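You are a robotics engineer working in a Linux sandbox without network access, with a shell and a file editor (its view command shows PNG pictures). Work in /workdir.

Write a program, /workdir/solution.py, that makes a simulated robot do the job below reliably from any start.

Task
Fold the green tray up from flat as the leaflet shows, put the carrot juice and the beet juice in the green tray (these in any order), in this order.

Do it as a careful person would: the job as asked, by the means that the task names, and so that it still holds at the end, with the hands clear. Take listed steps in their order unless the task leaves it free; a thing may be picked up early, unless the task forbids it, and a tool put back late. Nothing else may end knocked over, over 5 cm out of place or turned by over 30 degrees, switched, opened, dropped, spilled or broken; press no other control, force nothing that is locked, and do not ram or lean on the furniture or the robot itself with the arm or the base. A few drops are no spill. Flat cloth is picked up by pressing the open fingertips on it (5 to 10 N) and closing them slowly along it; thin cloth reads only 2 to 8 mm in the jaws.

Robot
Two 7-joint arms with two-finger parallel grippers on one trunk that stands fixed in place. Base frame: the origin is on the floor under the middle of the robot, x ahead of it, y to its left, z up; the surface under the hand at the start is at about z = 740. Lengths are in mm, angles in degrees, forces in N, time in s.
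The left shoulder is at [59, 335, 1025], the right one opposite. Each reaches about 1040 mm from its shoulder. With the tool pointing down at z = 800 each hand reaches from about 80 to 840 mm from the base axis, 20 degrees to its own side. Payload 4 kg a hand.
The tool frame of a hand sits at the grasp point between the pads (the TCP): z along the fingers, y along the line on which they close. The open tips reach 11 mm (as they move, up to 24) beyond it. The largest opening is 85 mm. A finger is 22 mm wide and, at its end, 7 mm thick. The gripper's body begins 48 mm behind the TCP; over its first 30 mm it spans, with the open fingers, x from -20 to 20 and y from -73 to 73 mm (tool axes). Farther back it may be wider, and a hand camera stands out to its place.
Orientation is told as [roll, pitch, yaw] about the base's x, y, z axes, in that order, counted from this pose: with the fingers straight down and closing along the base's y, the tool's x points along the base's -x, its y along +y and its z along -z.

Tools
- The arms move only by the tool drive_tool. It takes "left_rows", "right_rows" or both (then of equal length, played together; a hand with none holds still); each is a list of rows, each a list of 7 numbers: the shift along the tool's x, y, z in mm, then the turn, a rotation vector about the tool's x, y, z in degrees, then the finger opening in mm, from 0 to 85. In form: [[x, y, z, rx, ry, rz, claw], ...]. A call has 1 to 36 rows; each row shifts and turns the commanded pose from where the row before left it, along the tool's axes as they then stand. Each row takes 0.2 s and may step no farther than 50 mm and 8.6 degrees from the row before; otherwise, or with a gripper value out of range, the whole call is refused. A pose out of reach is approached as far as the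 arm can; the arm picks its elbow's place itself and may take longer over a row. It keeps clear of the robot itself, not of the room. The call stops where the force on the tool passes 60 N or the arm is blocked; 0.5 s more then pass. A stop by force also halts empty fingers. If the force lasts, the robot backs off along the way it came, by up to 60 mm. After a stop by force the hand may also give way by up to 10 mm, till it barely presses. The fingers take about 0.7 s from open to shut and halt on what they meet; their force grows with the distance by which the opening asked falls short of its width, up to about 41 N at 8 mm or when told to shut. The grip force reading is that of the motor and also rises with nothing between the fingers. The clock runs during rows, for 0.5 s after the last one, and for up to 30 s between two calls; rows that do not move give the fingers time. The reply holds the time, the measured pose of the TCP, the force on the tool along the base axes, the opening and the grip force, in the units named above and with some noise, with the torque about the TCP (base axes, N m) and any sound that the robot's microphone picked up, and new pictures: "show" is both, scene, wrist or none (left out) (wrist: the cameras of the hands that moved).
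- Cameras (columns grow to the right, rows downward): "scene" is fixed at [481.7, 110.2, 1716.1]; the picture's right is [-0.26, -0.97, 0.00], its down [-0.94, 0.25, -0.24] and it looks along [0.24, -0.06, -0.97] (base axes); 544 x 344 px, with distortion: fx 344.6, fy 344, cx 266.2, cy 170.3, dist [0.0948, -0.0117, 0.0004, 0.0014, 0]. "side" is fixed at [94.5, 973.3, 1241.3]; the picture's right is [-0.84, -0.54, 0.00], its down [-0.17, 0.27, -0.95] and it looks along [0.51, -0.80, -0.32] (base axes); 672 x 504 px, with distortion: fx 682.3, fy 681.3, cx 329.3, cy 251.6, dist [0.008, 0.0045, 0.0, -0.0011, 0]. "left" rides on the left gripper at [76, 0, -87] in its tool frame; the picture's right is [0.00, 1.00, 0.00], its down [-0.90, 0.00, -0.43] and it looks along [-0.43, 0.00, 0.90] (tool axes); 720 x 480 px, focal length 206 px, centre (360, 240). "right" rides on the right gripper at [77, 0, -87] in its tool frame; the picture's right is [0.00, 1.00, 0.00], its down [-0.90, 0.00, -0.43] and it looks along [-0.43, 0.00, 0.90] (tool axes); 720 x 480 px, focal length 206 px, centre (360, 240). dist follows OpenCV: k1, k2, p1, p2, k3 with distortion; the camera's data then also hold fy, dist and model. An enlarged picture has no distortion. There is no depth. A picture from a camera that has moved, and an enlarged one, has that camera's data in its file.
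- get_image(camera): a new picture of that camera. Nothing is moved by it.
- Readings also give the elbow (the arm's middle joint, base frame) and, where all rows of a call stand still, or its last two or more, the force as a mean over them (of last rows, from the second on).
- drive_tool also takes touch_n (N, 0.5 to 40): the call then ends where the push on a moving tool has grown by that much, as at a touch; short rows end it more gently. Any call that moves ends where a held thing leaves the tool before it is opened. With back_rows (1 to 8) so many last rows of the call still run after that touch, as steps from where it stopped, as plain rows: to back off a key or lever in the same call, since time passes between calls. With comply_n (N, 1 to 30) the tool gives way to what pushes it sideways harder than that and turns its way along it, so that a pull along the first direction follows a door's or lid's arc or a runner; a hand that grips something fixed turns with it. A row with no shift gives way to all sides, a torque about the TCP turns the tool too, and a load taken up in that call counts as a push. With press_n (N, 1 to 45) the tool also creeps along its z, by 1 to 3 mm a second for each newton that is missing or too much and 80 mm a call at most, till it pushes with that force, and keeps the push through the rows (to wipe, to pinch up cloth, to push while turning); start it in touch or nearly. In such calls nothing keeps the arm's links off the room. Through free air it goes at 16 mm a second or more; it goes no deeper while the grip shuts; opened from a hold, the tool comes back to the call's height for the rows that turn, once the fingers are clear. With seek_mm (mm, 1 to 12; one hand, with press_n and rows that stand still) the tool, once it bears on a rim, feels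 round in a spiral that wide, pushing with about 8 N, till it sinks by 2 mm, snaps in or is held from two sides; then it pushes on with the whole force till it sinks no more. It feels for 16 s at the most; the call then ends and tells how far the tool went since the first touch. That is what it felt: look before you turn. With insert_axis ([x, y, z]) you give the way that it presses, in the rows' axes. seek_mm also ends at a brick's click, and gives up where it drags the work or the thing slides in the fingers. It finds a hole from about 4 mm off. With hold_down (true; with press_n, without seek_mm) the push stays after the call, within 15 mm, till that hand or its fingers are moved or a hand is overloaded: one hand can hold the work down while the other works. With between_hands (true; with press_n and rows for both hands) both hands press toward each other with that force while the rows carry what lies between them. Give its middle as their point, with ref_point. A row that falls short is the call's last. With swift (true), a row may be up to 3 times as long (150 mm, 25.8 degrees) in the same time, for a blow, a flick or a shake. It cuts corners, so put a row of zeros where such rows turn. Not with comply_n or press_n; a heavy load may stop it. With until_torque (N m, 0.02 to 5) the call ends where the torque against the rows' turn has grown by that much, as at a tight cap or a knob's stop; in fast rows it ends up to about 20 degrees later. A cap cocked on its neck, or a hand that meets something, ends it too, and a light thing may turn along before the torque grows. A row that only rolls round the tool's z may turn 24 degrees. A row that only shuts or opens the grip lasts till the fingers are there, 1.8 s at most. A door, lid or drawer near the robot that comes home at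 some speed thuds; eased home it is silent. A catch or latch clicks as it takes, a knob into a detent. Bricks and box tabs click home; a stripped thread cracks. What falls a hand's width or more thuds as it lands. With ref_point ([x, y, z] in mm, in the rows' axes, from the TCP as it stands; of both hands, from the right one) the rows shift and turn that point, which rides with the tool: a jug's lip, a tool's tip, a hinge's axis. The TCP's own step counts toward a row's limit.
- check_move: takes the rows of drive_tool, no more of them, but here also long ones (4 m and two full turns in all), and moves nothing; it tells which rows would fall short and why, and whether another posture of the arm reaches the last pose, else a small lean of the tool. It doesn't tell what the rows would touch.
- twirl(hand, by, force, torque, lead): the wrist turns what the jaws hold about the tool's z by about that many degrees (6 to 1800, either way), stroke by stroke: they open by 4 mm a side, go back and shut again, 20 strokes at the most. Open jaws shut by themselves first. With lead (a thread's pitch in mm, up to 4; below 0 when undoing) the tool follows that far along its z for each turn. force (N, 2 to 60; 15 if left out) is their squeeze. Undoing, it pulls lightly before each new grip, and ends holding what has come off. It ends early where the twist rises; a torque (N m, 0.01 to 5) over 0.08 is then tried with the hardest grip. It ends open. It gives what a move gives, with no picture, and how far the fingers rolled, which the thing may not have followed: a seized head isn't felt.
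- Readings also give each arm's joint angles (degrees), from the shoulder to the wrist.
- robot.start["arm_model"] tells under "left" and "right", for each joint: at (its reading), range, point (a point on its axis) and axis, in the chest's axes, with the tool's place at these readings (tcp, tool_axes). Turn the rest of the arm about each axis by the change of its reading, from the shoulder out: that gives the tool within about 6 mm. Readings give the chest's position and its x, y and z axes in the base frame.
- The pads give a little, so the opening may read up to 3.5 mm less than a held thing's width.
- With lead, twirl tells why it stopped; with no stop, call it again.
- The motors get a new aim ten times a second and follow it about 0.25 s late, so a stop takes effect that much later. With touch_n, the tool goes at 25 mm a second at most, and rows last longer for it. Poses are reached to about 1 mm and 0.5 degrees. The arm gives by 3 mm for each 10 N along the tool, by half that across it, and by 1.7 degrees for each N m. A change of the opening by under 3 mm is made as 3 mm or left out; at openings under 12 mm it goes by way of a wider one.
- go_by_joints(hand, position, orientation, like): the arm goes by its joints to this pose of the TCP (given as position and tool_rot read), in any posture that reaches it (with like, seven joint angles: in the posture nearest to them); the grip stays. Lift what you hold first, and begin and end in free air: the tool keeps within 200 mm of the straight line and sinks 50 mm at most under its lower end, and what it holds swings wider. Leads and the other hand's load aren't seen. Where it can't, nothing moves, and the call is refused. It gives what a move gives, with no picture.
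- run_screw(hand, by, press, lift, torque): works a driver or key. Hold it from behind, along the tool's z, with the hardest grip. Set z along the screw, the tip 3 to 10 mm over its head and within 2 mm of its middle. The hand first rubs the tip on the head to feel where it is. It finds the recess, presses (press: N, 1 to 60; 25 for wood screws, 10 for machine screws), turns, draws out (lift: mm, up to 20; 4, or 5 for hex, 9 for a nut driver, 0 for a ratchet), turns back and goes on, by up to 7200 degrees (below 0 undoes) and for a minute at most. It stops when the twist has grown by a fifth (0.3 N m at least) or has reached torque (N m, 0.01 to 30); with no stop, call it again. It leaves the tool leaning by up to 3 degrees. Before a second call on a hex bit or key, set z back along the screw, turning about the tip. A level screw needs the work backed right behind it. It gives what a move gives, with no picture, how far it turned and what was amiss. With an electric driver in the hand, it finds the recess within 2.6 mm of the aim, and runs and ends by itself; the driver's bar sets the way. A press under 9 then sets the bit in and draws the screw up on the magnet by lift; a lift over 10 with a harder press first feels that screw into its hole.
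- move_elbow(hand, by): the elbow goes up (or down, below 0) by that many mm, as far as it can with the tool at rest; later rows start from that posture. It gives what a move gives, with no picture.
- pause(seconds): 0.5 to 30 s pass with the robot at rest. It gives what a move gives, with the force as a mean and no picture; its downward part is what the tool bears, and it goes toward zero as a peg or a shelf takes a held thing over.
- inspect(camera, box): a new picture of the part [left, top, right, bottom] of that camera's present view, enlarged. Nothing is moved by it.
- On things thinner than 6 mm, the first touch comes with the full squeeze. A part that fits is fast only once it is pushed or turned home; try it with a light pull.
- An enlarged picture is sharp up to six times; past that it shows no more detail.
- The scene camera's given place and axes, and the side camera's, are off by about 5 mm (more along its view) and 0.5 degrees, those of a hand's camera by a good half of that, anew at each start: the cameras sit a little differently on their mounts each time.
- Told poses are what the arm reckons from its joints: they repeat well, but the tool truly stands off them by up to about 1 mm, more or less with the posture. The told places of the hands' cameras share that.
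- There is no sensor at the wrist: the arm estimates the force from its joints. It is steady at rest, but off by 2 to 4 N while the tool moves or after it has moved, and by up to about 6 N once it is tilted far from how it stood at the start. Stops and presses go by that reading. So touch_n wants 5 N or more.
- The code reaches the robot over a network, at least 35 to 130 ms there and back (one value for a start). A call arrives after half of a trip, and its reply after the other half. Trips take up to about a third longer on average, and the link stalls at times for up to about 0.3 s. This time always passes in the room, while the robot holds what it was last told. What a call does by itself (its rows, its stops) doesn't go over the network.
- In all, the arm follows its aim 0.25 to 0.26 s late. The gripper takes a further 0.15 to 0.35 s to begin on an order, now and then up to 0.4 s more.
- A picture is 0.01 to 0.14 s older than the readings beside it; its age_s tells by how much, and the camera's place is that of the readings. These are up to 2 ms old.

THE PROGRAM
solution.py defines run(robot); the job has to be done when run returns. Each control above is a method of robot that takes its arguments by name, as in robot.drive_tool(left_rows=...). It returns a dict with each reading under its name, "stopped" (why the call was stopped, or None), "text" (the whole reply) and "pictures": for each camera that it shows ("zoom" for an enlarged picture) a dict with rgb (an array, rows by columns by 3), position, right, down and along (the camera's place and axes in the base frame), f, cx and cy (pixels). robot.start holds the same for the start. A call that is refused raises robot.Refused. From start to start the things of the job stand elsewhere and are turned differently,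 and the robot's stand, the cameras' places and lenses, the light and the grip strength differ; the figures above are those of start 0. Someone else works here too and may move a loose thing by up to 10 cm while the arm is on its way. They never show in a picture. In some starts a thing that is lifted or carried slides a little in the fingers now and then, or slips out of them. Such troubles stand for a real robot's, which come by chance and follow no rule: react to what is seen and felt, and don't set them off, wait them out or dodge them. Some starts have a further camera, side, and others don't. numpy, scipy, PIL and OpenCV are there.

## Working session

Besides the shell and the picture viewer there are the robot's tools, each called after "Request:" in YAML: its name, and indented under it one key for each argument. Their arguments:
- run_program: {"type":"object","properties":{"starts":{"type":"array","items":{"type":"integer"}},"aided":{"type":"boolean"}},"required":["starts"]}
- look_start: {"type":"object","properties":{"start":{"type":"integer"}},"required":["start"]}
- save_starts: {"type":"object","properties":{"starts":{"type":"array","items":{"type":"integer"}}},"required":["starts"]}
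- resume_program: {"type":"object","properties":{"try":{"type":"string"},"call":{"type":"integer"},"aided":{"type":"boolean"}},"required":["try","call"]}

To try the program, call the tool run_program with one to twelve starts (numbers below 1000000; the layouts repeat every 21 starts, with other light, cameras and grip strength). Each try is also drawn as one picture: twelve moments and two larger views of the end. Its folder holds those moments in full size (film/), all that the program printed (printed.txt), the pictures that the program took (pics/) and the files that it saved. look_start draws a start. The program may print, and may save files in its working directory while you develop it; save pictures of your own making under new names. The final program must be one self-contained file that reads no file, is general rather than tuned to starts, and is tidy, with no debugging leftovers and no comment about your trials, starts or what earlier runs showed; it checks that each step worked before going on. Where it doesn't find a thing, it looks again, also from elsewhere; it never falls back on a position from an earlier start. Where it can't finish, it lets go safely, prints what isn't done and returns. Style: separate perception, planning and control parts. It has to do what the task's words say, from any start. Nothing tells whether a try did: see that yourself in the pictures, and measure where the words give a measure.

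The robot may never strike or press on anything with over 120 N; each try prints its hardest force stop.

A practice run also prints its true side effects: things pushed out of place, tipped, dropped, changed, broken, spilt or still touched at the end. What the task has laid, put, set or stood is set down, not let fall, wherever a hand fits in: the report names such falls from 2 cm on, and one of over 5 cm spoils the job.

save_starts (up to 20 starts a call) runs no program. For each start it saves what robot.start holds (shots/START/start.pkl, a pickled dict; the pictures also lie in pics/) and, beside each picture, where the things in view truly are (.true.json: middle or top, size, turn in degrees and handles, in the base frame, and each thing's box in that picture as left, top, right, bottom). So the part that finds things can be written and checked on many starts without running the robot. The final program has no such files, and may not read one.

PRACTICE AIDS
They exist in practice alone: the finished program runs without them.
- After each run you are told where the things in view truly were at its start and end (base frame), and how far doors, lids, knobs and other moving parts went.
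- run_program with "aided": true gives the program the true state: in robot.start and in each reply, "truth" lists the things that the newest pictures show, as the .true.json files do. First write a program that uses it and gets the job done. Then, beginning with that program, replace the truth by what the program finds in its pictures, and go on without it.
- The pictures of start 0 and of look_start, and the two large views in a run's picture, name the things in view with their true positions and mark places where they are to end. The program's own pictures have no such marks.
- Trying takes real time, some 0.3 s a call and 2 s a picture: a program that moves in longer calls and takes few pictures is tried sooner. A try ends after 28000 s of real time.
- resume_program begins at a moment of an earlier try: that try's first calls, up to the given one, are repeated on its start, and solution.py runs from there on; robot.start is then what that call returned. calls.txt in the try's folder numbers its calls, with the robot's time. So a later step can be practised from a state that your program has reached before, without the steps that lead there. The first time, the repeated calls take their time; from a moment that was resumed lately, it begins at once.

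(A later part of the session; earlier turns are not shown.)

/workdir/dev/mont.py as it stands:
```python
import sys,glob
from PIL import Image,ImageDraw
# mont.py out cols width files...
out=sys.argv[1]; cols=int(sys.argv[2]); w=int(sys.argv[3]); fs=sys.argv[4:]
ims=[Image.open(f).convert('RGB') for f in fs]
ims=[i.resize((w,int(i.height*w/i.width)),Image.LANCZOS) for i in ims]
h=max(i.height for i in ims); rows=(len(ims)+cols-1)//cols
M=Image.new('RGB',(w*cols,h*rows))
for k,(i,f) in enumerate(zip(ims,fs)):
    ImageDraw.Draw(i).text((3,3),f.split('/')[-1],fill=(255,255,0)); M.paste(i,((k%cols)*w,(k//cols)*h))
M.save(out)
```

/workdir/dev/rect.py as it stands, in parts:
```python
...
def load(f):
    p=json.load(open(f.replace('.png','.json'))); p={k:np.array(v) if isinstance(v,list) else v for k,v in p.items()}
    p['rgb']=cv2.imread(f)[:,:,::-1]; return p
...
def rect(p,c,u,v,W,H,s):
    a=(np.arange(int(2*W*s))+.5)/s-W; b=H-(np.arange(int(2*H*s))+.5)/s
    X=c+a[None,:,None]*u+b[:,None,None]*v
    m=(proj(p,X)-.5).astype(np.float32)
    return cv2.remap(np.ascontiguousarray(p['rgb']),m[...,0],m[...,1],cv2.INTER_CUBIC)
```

```bash
cd /workdir; ls; ls dev runs; cat dev/lib0.py; cat dev/f1.py; cat dev/s1.py
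```

```text
dev
m.png
m_scene0.png
m_scene1.png
pics
runs
shots
solution.py
start0
dev:
e1.py
e10.py
e11.py
e12.py
e2.py
e3.py
e4.py
e5.py
e6.py
e7.py
e8.py
e9.py
f1.py
lib0.py
mk.sh
mont.py
rect.py
s1.py

runs:
003_start0
004_start0
005_start8
006_start8
007_start8
008_start8
009_start8
010_start8
011_start8
012_start8
013_start8
014_start8
015_start8
016_start8
import numpy as np, json
from scipy.spatial.transform import Rotation as Rot, Slerp
np.set_printoptions(precision=1, suppress=True, linewidth=160)
R0=np.diag([-1.,1.,-1.])
Z=np.array([0,0,1.])
def unit(v):
    v=np.asarray(v,float); return v/np.linalg.norm(v)
def rot(axis,deg): return Rot.from_rotvec(unit(axis)*np.radians(deg)).as_matrix()
def rpy2R(r): return Rot.from_euler('xyz',r,degrees=True).as_matrix()@R0
def R2rpy(R): return Rot.from_matrix(R@R0.T).as_euler('xyz',degrees=True)
def frame(z,y):
    z=unit(z); y=np.asarray(y,float); y=unit(y-z*(y@z)); return np.c_[np.cross(y,z),y,z]
class Bot:
    def __init__(s,robot):
        s.r=robot; s.last=robot.start; s.truth={}
        s.op={h:float(np.clip(robot.start[h+'_opening'],0,85)) for h in('left','right')}
        s.op={h:(0. if v<3 else v) for h,v in s.op.items()}
        s.cmd={}; s.take(robot.start); s.sync()
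        s.n=0
    def take(s,r):
        if 'left_position' in r: s.last=r
        for t in r.get('truth',[]) or []: s.truth[t['name']]=t
        return r
    def sync(s,hs=('left','right')):
        for h in hs: s.cmd[h]=s.pose(h)
    def pose(s,h): return np.array(s.last[h+'_position'],float),rpy2R(s.last[h+'_tool_rot'])
    def force(s,h): return np.array(s.last[h+'_force'],float)
    def rows(s,paths,step=45.,turn=8.):
        hs=list(paths); n=len(paths[hs[0]]); cur={h:s.cmd[h] for h in hs}; op={h:s.op[h] for h in hs}
        out={h:[] for h in hs}
        for i in range(n):
            k=1
            for h in hs:
                p,R=paths[h][i][:2]
                k=max(k,int(np.ceil(np.linalg.norm(p-cur[h][0])/step-1e-6)),int(np.ceil(np.degrees(Rot.from_matrix(cur[h][1].T@R).magnitude())/turn-1e-6)))
            for h in hs:
                w=paths[h][i]; p,R=w[:2]
                if len(w)>2 and w[2] is not None: op[h]=w[2]
                p0,Ra=cur[h]; rv=Rot.from_matrix(Ra.T@R).as_rotvec()/k; Rk=Ra
                for j in range(k):
                    out[h].append([*map(float,Rk.T@((p-p0)/k)),*map(float,np.degrees(rv)),float(op[h])])
                    Rk=Rk@Rot.from_rotvec(rv).as_matrix()
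                cur[h]=(np.array(p,float),R)
        return out,cur,op
    def go(s,paths,step=45.,turn=8.,**kw):
        out,cur,op=s.rows(paths,step,turn); hs=list(paths); N=len(out[hs[0]])
        for a in range(0,N,36):
            k=dict(kw)
            if a+36<N: k.pop('show',None)
            r=s.take(s.r.drive_tool(**{h+'_rows':out[h][a:a+36] for h in hs},**k)); s.n+=1
            short=[l for l in r['text'].split('\n') if 'out of reach' in l or 'short' in l]
            if short: print('  SHORT',short)
            if r['stopped'] or short: break
        s.op.update(op)
        if r['stopped'] or short or 'press_n' in kw or 'comply_n' in kw: s.sync(('left','right') if r['stopped'] else hs)
        else: s.cmd.update(cur)
        if r["stopped"] and "touch_n" not in kw: print("  STOPPED",r["stopped"][:150])
        return r
    def move(s,h,p,R=None,op=None,**kw):
        return s.go({h:[(np.array(p,float),s.cmd[h][1] if R is None else R,op)]},**kw)
    def show(s,tag='',hs=('left','right')):
        for h in hs:
            p,R=s.pose(h); e=p-s.cmd[h][0]; a=np.degrees(Rot.from_matrix(R@s.cmd[h][1].T).magnitude())
            print(f'{tag:10s} t={s.last["clock"]:.1f} {h[0]} p={p} err={e} {a:.1f}deg F={s.force(h)} op={s.last[h+"_opening"]} g={s.last[h+"_grasp_force"]}')
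    def angles(s,tag='',cams=('scene',)):
        s.truth={}
        for c in cams: s.take(s.r.get_image(camera=c)); s.n+=1
        short=lambda n:''.join(w[0] for w in n.split()[2:]).upper()
        t=s.truth.get('green tray',{})
        print(f'{tag:10s}',' '.join(f'{short(n)}={t["now"]:.0f}' for n,t in sorted(s.truth.items()) if 'now' in t),'| tray',t.get('centre'),t.get('yaw'),t.get('tilt'))
    def tray(s):
        T=s.truth; c=np.array(T['green tray']['centre'])
        a=np.radians(T['green tray']['yaw'])
        try:
            d=np.array(T['green tray right inner wall']['centre'])-np.array(T['green tray left inner wall']['centre']); a=np.arctan2(d[1],d[0])
        except KeyError: pass
        u=np.array([np.cos(a),np.sin(a),0])
        if u[1]>0: u=-u
        c[2]=740
        return c,u,np.cross(Z,u)   # u: towards the right end, v: away from robot
    def zoom(s,cam,p,half):
        pic=s.r.start['pictures'].get(cam) if cam in('scene','side') else None
        if pic is None: pic=s.fixed[cam] if cam in('scene','side') else s.r.get_image(camera=cam)['pictures'][cam]
        d=np.array(p)-pic['position']; z=d@pic['along']; x=pic['cx']+pic['f']*(d@pic['right'])/z; y=pic['cy']+pic['f']*(d@pic['down'])/z
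        H,W=pic['rgb'].shape[:2]; w=half*pic['f']/z; hh=w*H/W
        x=np.clip(x,w,W-w); y=np.clip(y,hh,H-hh)
        s.n+=1
        return s.take(s.r.inspect(camera=cam,box=[int(x-w),int(y-hh),int(x+w),int(y+hh)]))
def reach(op):
    s0=np.sin(np.radians(-6)); s=s0+op/2/57.15
    return 24-57.15*(np.sqrt(1-s0*s0)-np.sqrt(1-s*s))
def cam_frame(cam,lean=None,deg=0):
    "fingers down, camera side (tool x) along cam; the hand leans by deg towards lean"
    R=frame(-Z,np.cross(-Z,cam))
    return R if not deg else rot(np.cross(Z,lean),deg)@R
class Exp:
    def __init__(s,robot):
        s.b=Bot(robot); s.robot=robot; s.look()
    def look(s):
        b=s.b; b.take(s.robot.get_image(camera='scene')); b.take(s.robot.inspect(camera='side',box=[200,220,500,445])); s.upd()
    def upd(s):
        T=s.b.truth; s.c=np.array(T['green tray']['centre']); s.c[2]=740
        ax=[np.array(t['axis']) for n,t in T.items() if n.endswith('outer wall')]
        a=np.radians(T['green tray']['yaw']); u=np.array([np.cos(a),np.sin(a),0])
        s.u=u if u[1]<0 else -u; s.v=np.cross(Z,s.u)
    def P(s,a,b,z): return s.c+a*s.u+b*s.v+z*Z
    def A(s,n): return s.b.truth['green tray '+n]['now']
    def log(s,tag,h='right'):
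        b=s.b; short=lambda n:''.join(w[0] for w in n.split()[2:]).upper(); t=b.truth['green tray']; F=b.force(h)
        print(f'{tag:8s}',' '.join(f'{short(n)}={t["now"]:.0f}' for n,t in sorted(b.truth.items()) if 'now' in t and abs(t['now'])>.5),'|',t['centre'],t['yaw'],t['tilt'],f'F{F@s.u:.0f},{F@s.v:.0f},{F[2]:.0f} Lz{b.force("left")[2]:.0f} Rz{b.force("right")[2]:.0f}')
    def snap(s): s.b.take(s.robot.inspect(camera='side',box=[200,220,500,445]))
    def up(s,h,z=860):
        p=s.b.cmd[h][0].copy(); p[2]=max(p[2],z); s.b.move(h,p)
    def slide(s,h,d):
        b=s.b; R=cam_frame(-s.v); o=Z*reach(85)
        b.move(h,s.P(0,0,80)+o,R,op=85); b.move(h,s.P(0,0,8)+o)
        b.go({h:[(s.P(0,0,-2)+o,R),(s.P(0,0,-2)+o,R),(s.P(0,0,-2)+o+d,R),(s.P(0,0,-2)+o+d,R),(s.P(0,0,60)+o+d,R)]},step=6); s.upd()
    def hold(s,h,p,R,op=0,depth=12):
        b=s.b; o=-R[:,2]*reach(op)
        b.move(h,p+o+80*Z,R,op=op); b.move(h,p+o+12*Z); b.move(h,p+o+(5-depth)*Z,step=4)
    def wall(s,h,name,sg,cam,at=15):
        b=s.b; R=cam_frame(cam); o=Z*reach(20)
        # W: tool pose with the leading bottom edge of the pads r outside the hinge, at height z
        W=lambda r,z:(s.P(at,sg*(55.7+r+11),z)+o,R)
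        b.go({h:[(*W(56,90),20),W(56,8)]})
        for k in range(10):
            s.upd(); first=s.A(name)<.7; push=3 if first else 4
            b.go({h:[W(55,-1.5),W(55,-1.5),W(51.5-push,-1.5)]},step=3)
            b.go({h:[W(51.5-push,4.5)]},step=2)
            if not first:
                arc=lambda a:W((51.5-push)*np.cos(np.radians(a)),51*np.sin(np.radians(a))-max(0,a-35)/4)
                b.go({h:[arc(a) for a in range(8,30,3)]},step=3); s.log('arc',h)
                if s.A(name)>18: break
            b.go({h:[W(55,6)]},step=4)
        b.go({h:[arc(a) for a in range(35,91,5)]},step=6); s.log('90',h)
        over=lambda a:W(38*np.cos(np.radians(a))+np.sin(np.radians(a))*0,38*np.sin(np.radians(a))+1-np.cos(np.radians(a)))
        b.go({h:[over(a) for a in range(100,161,10)]},step=8); s.log('160',h)
        b.go({h:[over(170),over(180),over(183)]},step=4); s.log('183',h); s.snap()
        b.go({h:[over(a) for a in range(170,99,-10)]+[W(10,38),W(20,70)]},step=12); s.log('free',h); s.snap()
def run(robot):
    e=Exp(robot); b=e.b
    e.slide('left',-45*e.v); e.log('slid')
    RL=cam_frame(-e.v,-e.u,35)
    e.hold('left',e.P(-25,30,0),RL,depth=15); e.log('hold')
    e.wall('right','front wall',-1,-e.v,at=20)
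    e.up('right'); e.up('left',790); e.upd()
    e.hold('left',e.P(-25,-25,0),RL,depth=15); e.log('hold')
    e.wall('right','back wall',1,-e.v,at=20)
    e.up('right'); e.up('left'); e.look(); e.log('end')
```

```bash
cd /workdir; cat runs/016_start8/printed.txt | cut -c1-260 | tail -80; ls runs/016_start8 runs/016_start8/pics
```

```text
slid      | [623.0, 3.0, 741.0] -85.0 0 F-0,-0,1 Lz-0 Rz1
hold      | [624.0, 3.0, 741.0] -85.0 0 F-1,0,0 Lz21 Rz0
arc      FW=25 | [629.0, 3.0, 741.0] -84.0 0 F-1,-6,-1 Lz18 Rz-1
90       FW=89 | [629.0, 3.0, 741.0] -84.0 0 F-0,-3,1 Lz19 Rz1
160      FW=148 LFE=-19 RFE=-19 | [629.0, 3.0, 741.0] -84.0 0 F1,-10,12 Lz18 Rz12
183      FW=164 LFE=-75 RFE=-75 | [629.0, 3.0, 741.0] -84.0 0 F2,-11,20 Lz18 Rz20
free     FW=86 LFE=-37 RFE=-37 | [629.0, 3.0, 741.0] -84.0 0 F-1,-0,-1 Lz18 Rz-1
hold     FW=86 LFE=-37 RFE=-37 | [627.0, 3.0, 741.0] -84.0 0 F-1,0,0 Lz23 Rz0
  SHORT ['right hand out of reach, approached as far as the arm can: row 5 (row 5: joint 4 at its end (1 is at the shoulder); short by 44.0 mm and 0.0 degrees)']
  SHORT ['right hand out of reach, approached as far as the arm can: row 8 (row 8: joint 4 at its end (1 is at the shoulder); short by 4.0 mm and 0.0 degrees)']
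  SHORT ['right hand out of reach, approached as far as the arm can: row 10 (row 10: joint 4 at its end (1 is at the shoulder); short by 3.0 mm and 0.0 degrees)']
  SHORT ['right hand out of reach, approached as far as the arm can: row 3 (row 3: joint 4 at its end (1 is at the shoulder); short by 5.0 mm and 0.0 degrees)']
  SHORT ['right hand out of reach, approached as far as the arm can: row 4 (row 4: joint 4 at its end (1 is at the shoulder); short by 4.0 mm and 0.0 degrees)']
  SHORT ['right hand out of reach, approached as far as the arm can: row 5 (row 5: joint 4 at its end (1 is at the shoulder); short by 4.0 mm and 1.0 degrees)']
  SHORT ['right hand out of reach, approached as far as the arm can: row 2 (row 2: joint 4 at its end (1 is at the shoulder); short by 5.0 mm and 0.0 degrees)']
  SHORT ['right hand out of reach, approached as far as the arm can: row 3 (row 3: joint 4 at its end (1 is at the shoulder); short by 4.0 mm and 1.0 degrees)']
  SHORT ['right hand out of reach, approached as far as the arm can: row 4 (row 4: joint 4 at its end (1 is at the shoulder); short by 4.0 mm and 1.0 degrees)']
  SHORT ['right hand out of reach, approached as far as the arm can: row 2 (row 2: joint 4 at its end (1 is at the shoulder); short by 6.0 mm and 1.0 degrees)']
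  SHORT ['right hand out of reach, approached as far as the arm can: row 2 (row 2: joint 4 at its end (1 is at the shoulder); short by 4.0 mm and 1.0 degrees)']
  SHORT ['right hand out of reach, approached as far as the arm can: row 3 (row 3: joint 4 at its end (1 is at the shoulder); short by 4.0 mm and 1.0 degrees)']
  SHORT ['right hand out of reach, approached as far as the arm can: row 2 (row 2: joint 4 at its end (1 is at the shoulder); short by 6.0 mm and 1.0 degrees)']
  SHORT ['right hand out of reach, approached as far as the arm can: row 2 (row 2: joint 4 at its end (1 is at the shoulder); short by 5.0 mm and 1.0 degrees)']
  SHORT ['right hand out of reach, approached as far as the arm can: row 2 (row 2: joint 4 at its end (1 is at the shoulder); short by 4.0 mm and 1.0 degrees)']
  SHORT ['right hand out of reach, approached as far as the arm can: row 1 (row 1: joint 4 at its end (1 is at the shoulder); short by 3.0 mm and 1.0 degrees)']
  SHORT ['right hand out of reach, approached as far as the arm can: row 2 (row 2: joint 4 at its end (1 is at the shoulder); short by 5.0 mm and 1.0 degrees)']
  SHORT ['right hand out of reach, approached as far as the arm can: row 2 (row 2: joint 4 at its end (1 is at the shoulder); short by 3.0 mm and 1.0 degrees)']
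  SHORT ['right hand out of reach, approached as far as the arm can: row 1 (row 1: joint 4 at its end (1 is at the shoulder); short by 3.0 mm and 1.0 degrees)']
  SHORT ['right hand out of reach, approached as far as the arm can: row 2 (row 2: joint 4 at its end (1 is at the shoulder); short by 5.0 mm and 1.0 degrees)']
  SHORT ['right hand out of reach, approached as far as the arm can: row 2 (row 2: joint 4 at its end (1 is at the shoulder); short by 4.0 mm and 1.0 degrees)']
  SHORT ['right hand out of reach, approached as far as the arm can: row 1 (row 1: joint 4 at its end (1 is at the shoulder); short by 3.0 mm and 1.0 degrees)']
  SHORT ['right hand out of reach, approached as far as the arm can: row 2 (row 2: joint 4 at its end (1 is at the shoulder); short by 5.0 mm and 1.0 degrees)']
  SHORT ['right hand out of reach, approached as far as the arm can: row 2 (row 2: joint 4 at its end (1 is at the shoulder); short by 4.0 mm and 1.0 degrees)']
  SHORT ['right hand out of reach, approached as far as the arm can: row 1 (row 1: joint 4 at its end (1 is at the shoulder); short by 3.0 mm and 1.0 degrees)']
  SHORT ['right hand out of reach, approached as far as the arm can: row 2 (row 2: joint 4 at its end (1 is at the shoulder); short by 5.0 mm and 1.0 degrees)']
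  SHORT ['right hand out of reach, approached as far as the arm can: row 2 (row 2: joint 4 at its end (1 is at the shoulder); short by 4.0 mm and 1.0 degrees)']
  SHORT ['right hand out of reach, approached as far as the arm can: row 1 (row 1: joint 4 at its end (1 is at the shoulder); short by 3.0 mm and 1.0 degrees)']
  SHORT ['right hand out of reach, approached as far as the arm can: row 2 (row 2: joint 4 at its end (1 is at the shoulder); short by 5.0 mm and 1.0 degrees)']
  SHORT ['right hand out of reach, approached as far as the arm can: row 2 (row 2: joint 4 at its end (1 is at the shoulder); short by 4.0 mm and 1.0 degrees)']
  SHORT ['right hand out of reach, approached as far as the arm can: row 1 (row 1: joint 4 at its end (1 is at the shoulder); short by 3.0 mm and 1.0 degrees)']
Traceback (most recent call last):
  File "solution.py", line 148, in run
    e.wall('right','back wall',1,-e.v,at=20)
    ~~~~~~^^^^^^^^^^^^^^^^^^^^^^^^^^^^^^^^^^
  File "solution.py", line 135, in wall
    b.go({h:[arc(a) for a in range(35,91,5)]},step=6); s.log('90',h)
             ^^^
UnboundLocalError: cannot access local variable 'arc' where it is not associated with a value
runs/016_start8:
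calls.txt
film
film.png
pics
printed.txt
solution.py

runs/016_start8/pics:
000_left.json
000_left.png
000_right.json
000_right.png
000_scene.json
000_scene.png
000_side.json
000_side.png
001_scene.json
001_scene.png
002_zoom.json
002_zoom.png
024_zoom.json
024_zoom.png
027_zoom.json
027_zoom.png
```

```bash
cd /workdir; python dev/mont.py m.png 2 700 runs/016_start8/pics/024_zoom.png runs/016_start8/pics/027_zoom.png
```

```text
(no output)
```

View /workdir/m.png

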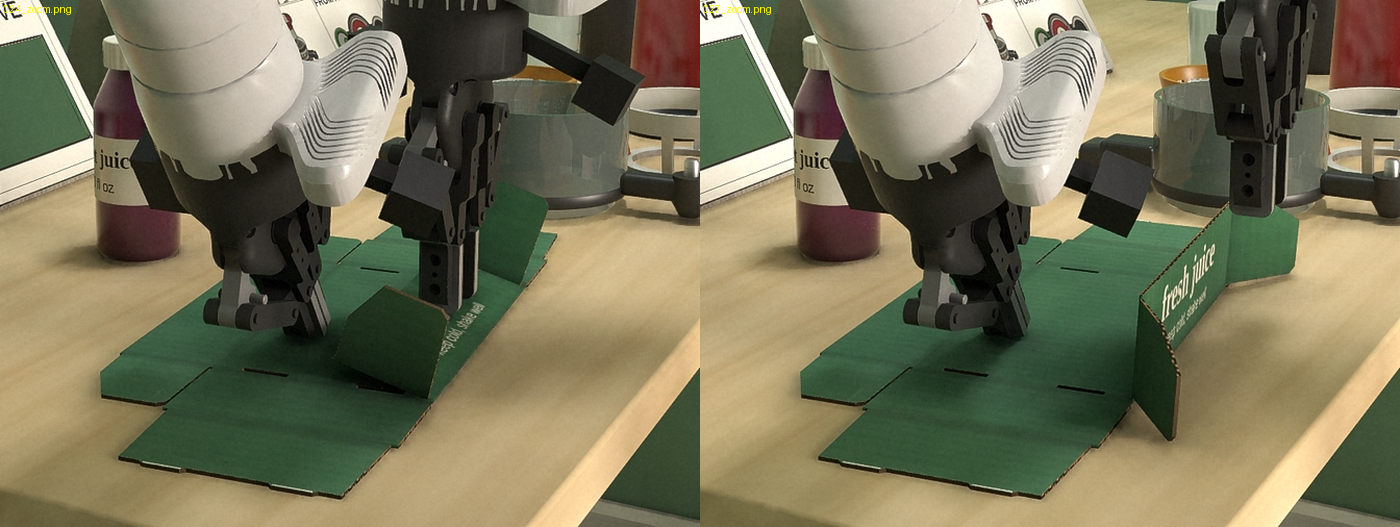

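View /workdir/start0/pics/000_scene.png

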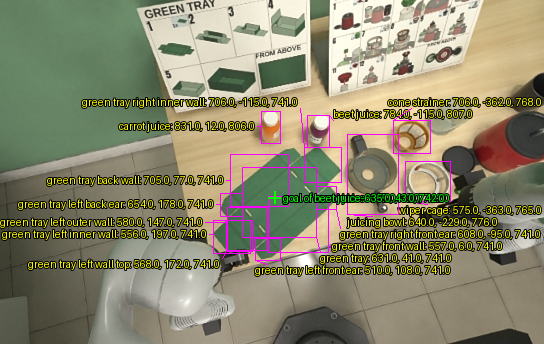

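View /workdir/start0/pics/000_side.png

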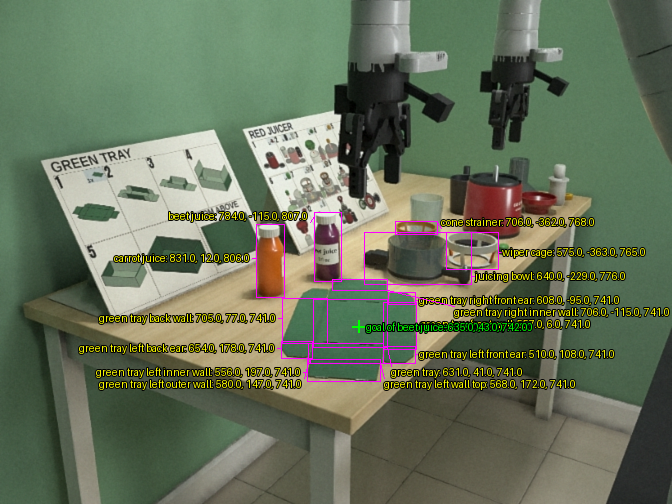

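```bash
cd /workdir; cat dev/rect.py; cat dev/mont.py; python - <<'E'
import pickle,json
s=pickle.load(open('shots/8/start.pkl','rb'))
print(s.keys()); print({k:(v if k!='rgb' else v.shape) for k,v in s['pictures']['scene'].items()})
print(json.dumps(s['arm_model'])[:2500])
E
ls shots/8/pics; python -c "
import json;d=json.load(open('/workdir/shots/8/pics/000_scene.true.json'));print(str(d)[:1500])"
```

```text
import numpy as np, json, cv2, sys
def load(f):
    p=json.load(open(f.replace('.png','.json'))); p={k:np.array(v) if isinstance(v,list) else v for k,v in p.items()}
    p['rgb']=cv2.imread(f)[:,:,::-1]; return p
def proj(p,X):
    d=X-p['position']; z=d@p['along']; x=d@p['right']/z; y=d@p['down']/z
    if 'dist' in p:
        k1,k2,p1,p2,k3=p['dist']; r=x*x+y*y; g=1+k1*r+k2*r*r+k3*r**3
        x,y=x*g+2*p1*x*y+p2*(r+2*x*x),y*g+p1*(r+2*y*y)+2*p2*x*y
    return np.stack([p['cx']+p['f']*x,p['cy']+p.get('fy',p['f'])*y],-1)
def rect(p,c,u,v,W,H,s):
    a=(np.arange(int(2*W*s))+.5)/s-W; b=H-(np.arange(int(2*H*s))+.5)/s
    X=c+a[None,:,None]*u+b[:,None,None]*v
    m=(proj(p,X)-.5).astype(np.float32)
    return cv2.remap(np.ascontiguousarray(p['rgb']),m[...,0],m[...,1],cv2.INTER_CUBIC)
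import sys,glob
from PIL import Image,ImageDraw
# mont.py out cols width files...
out=sys.argv[1]; cols=int(sys.argv[2]); w=int(sys.argv[3]); fs=sys.argv[4:]
ims=[Image.open(f).convert('RGB') for f in fs]
ims=[i.resize((w,int(i.height*w/i.width)),Image.LANCZOS) for i in ims]
h=max(i.height for i in ims); rows=(len(ims)+cols-1)//cols
M=Image.new('RGB',(w*cols,h*rows))
for k,(i,f) in enumerate(zip(ims,fs)):
    ImageDraw.Draw(i).text((3,3),f.split('/')[-1],fill=(255,255,0)); M.paste(i,((k%cols)*w,(k//cols)*h))
M.save(out)
dict_keys(['stopped', 'text', 'clock', 'left_position', 'left_tool_rot', 'left_force', 'left_ft_torque', 'left_opening', 'left_grasp_force', 'left_joint angles', 'left_elbow', 'right_position', 'right_tool_rot', 'right_force', 'right_ft_torque', 'right_opening', 'right_grasp_force', 'right_joint angles', 'right_elbow', 'chest position', 'chest axes', 'pictures', 'arm_model'])
{'position': array([ 422.8,  -62.7, 2038.3]), 'right': array([ 0.1723, -0.9851,  0.    ]), 'down': array([-0.958 , -0.1675, -0.2326]), 'along': array([ 0.2291,  0.0401, -0.9726]), 'f': 457.2, 'cx': 266.2, 'cy': 170.3, 'fy': 456.4, 'dist': array([ 0.0948, -0.0117,  0.0004,  0.0014,  0.    ]), 'model': 'radial', 'age_s': 0.069, 'rgb': (344, 544, 3)}
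{"left": {"at": [-24.24, 24.99, -46.87, 80.15, 18.03, 82.68, 157.7], "range": [[-175.0, 175.0], [-126.0, 126.0], [-175.0, 175.0], [2.0, 145.0], [-175.0, 175.0], [-117.0, 117.0], [-175.0, 175.0]], "point": [[60.0, 330.0, -128.4], [57.8, 334.9, 0.0], [136.2, 377.2, 190.7], [215.2, 408.0, 383.3], [404.4, 324.0, 358.3], [501.6, 284.1, 344.6], [501.1, 283.8, 177.2]], "axis": [[0.0, 0.0, -1.0], [-0.4105, 0.9118, 0.0], [0.3852, 0.1734, 0.9064], [0.3226, 0.8949, -0.3083], [0.9178, -0.3754, -0.1294], [0.3784, 0.9256, -0.0014], [-0.0024, -0.0006, -1.0]], "slides": [false, false, false, false, false, false, false], "tcp": [500.8, 283.8, 35.1], "tool_axes": [[-1.0, -0.0012, 0.0024], [-0.0012, 1.0, -0.0006], [-0.0024, -0.0006, -1.0]]}, "right": {"at": [-15.73, 29.33, -51.46, 80.07, 22.81, 81.3, 144.85], "range": [[-175.0, 175.0], [-126.0, 126.0], [-175.0, 175.0], [2.0, 145.0], [-175.0, 175.0], [-117.0, 117.0], [-175.0, 175.0]], "point": [[60.0, -330.0, -128.4], [58.5, -335.2, 0.0], [156.0, -369.2, 183.4], [252.1, -392.2, 369.3], [416.8, -267.6, 340.4], [502.0, -206.7, 324.5], [502.0, -206.5, 157.0]], "axis": [[0.0, 0.0, 1.0], [0.2711, 0.9626, 0.0], [-0.4715, 0.1328, -0.8718], [-0.4875, 0.7845, 0.3831], [-0.8052, -0.5737, 0.1502], [-0.5803, 0.8144, -0.0001], [-0.0009, -0.0005, 1.0]], "slides": [false, false, false, false, false, false, false], "tcp": [502.2, -206.4, 15.0], "tool_axes": [[-1.0, -0.0056, -0.0009], [-0.0056, 1.0, 0.0005], [0.0009, 0.0005, -1.0]]}}
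000_left.json
000_left.png
000_left.true.json
000_right.json
000_right.png
000_right.true.json
000_scene.json
000_scene.png
000_scene.true.json
000_side.json
000_side.png
000_side.true.json
{'time_s': 0.0, 'things': [{'name': 'green tray', 'centre': [658.0, 7.0, 741.0], 'size': [181.0, 112.0, 2.0], 'yaw': -85.0, 'tilt': 0, 'foot_top_z': [740.0, 742.0], 'box': [223, 176, 289, 219]}, {'name': 'carrot juice', 'centre': [866.0, 142.0, 806.0], 'size': [52.0, 52.0, 132.0], 'yaw': 97.0, 'tilt': 0, 'foot_top_z': [740.0, 872.0], 'box': [212, 100, 233, 130]}, {'name': 'green tray inside', 'top': [662.0, 7.0, 742.0], 'size': [142.0, 86.0], 'yaw': -85.0}, {'name': 'beet juice', 'centre': [817.0, -51.0, 806.0], 'size': [52.0, 52.0, 132.0], 'yaw': 156.0, 'tilt': 0, 'foot_top_z': [740.0, 872.0], 'box': [276, 128, 295, 156]}, {'name': 'juicing bowl', 'centre': [640.0, -279.0, 776.0], 'size': [232.0, 121.0, 72.0], 'yaw': 0.0, 'tilt': 0, 'foot_top_z': [740.0, 812.0], 'box': [334, 178, 382, 234]}, {'name': 'green tray right front ear', 'centre': [588.0, -113.0, 741.0], 'handles': [[593.0, -132.0, 741.0]], 'moves': 'turns', 'axis': [-1.0, -0.09, 0.0], 'pivot': [583.0, -88.0, 741.0], 'now': -0.0, 'shut_open': [90.0, 0.0], 'box': [285, 220, 304, 237]}, {'name': 'green tray right inner wall', 'centre': [673.0, -166.0, 741.0], 'handles': [[674.0, -184.0, 741.0]], 'moves': 'turns', 'axis': [-1.0, -0.09, 0.0], 'pivot': [671.0, -140.0, 741.0], 'now': -0.0, 'shut_open': [90.0, 0.0], 'box': [307, 183, 327, 220]}, {'name': 'green tray right wall top', 'centre': [671.0, -138.0, 741.0], 'moves': 'turns', 'axis': [-1.0, -0.09, 0.0], 'pivot': [670.0, -136.0, 741.0], 'now': -0.0, 'shut_open': [90
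```

```bash
cd /workdir; cat > dev/lay.py <<'E'
import sys; sys.path.insert(0,'dev')
from rect import *
import pickle
ims=[]
for n in range(21):
    s=pickle.load(open(f'shots/{n}/start.pkl','rb')); p=s['pictures']['scene']
    S=0.3
    im=rect(p,np.array([700,0,740.]),np.array([0,-1,0.]),np.array([1,0,0.]),500,400,S)[:,:,::-1].copy()
    px=lambda x,y:(int((500-y)*S),int((1100-x)*S))
    for x in (500,700,900): cv2.line(im,px(x,500),px(x,470),(0,0,255),1); cv2.line(im,px(x,-500),px(x,-470),(0,0,255),1)
    for sy in (335,-335): cv2.circle(im,px(59,sy),int(733*S),(255,255,0),1)
    for t in json.load(open(f'shots/{n}/pics/000_scene.true.json'))['things']:
        if 'juice' in t['name'] and 'centre' in t: cv2.circle(im,px(*t['centre'][:2]),8,(0,0,255),1)
    cv2.putText(im,str(n)+('s' if 'side' in s['pictures'] else ''),(3,16),0,.6,(0,255,255),2)
    ims.append(im)
for k,part in enumerate((ims[:12],ims[12:]+[ims[0]*0]*3)):
    cv2.imwrite(f'm_lay{k}.png',cv2.resize(np.vstack([np.hstack(part[i:i+4]) for i in range(0,12,4)]),None,fx=1.3,fy=1.3))
E
python dev/lay.py
```

```text
(no output)
```

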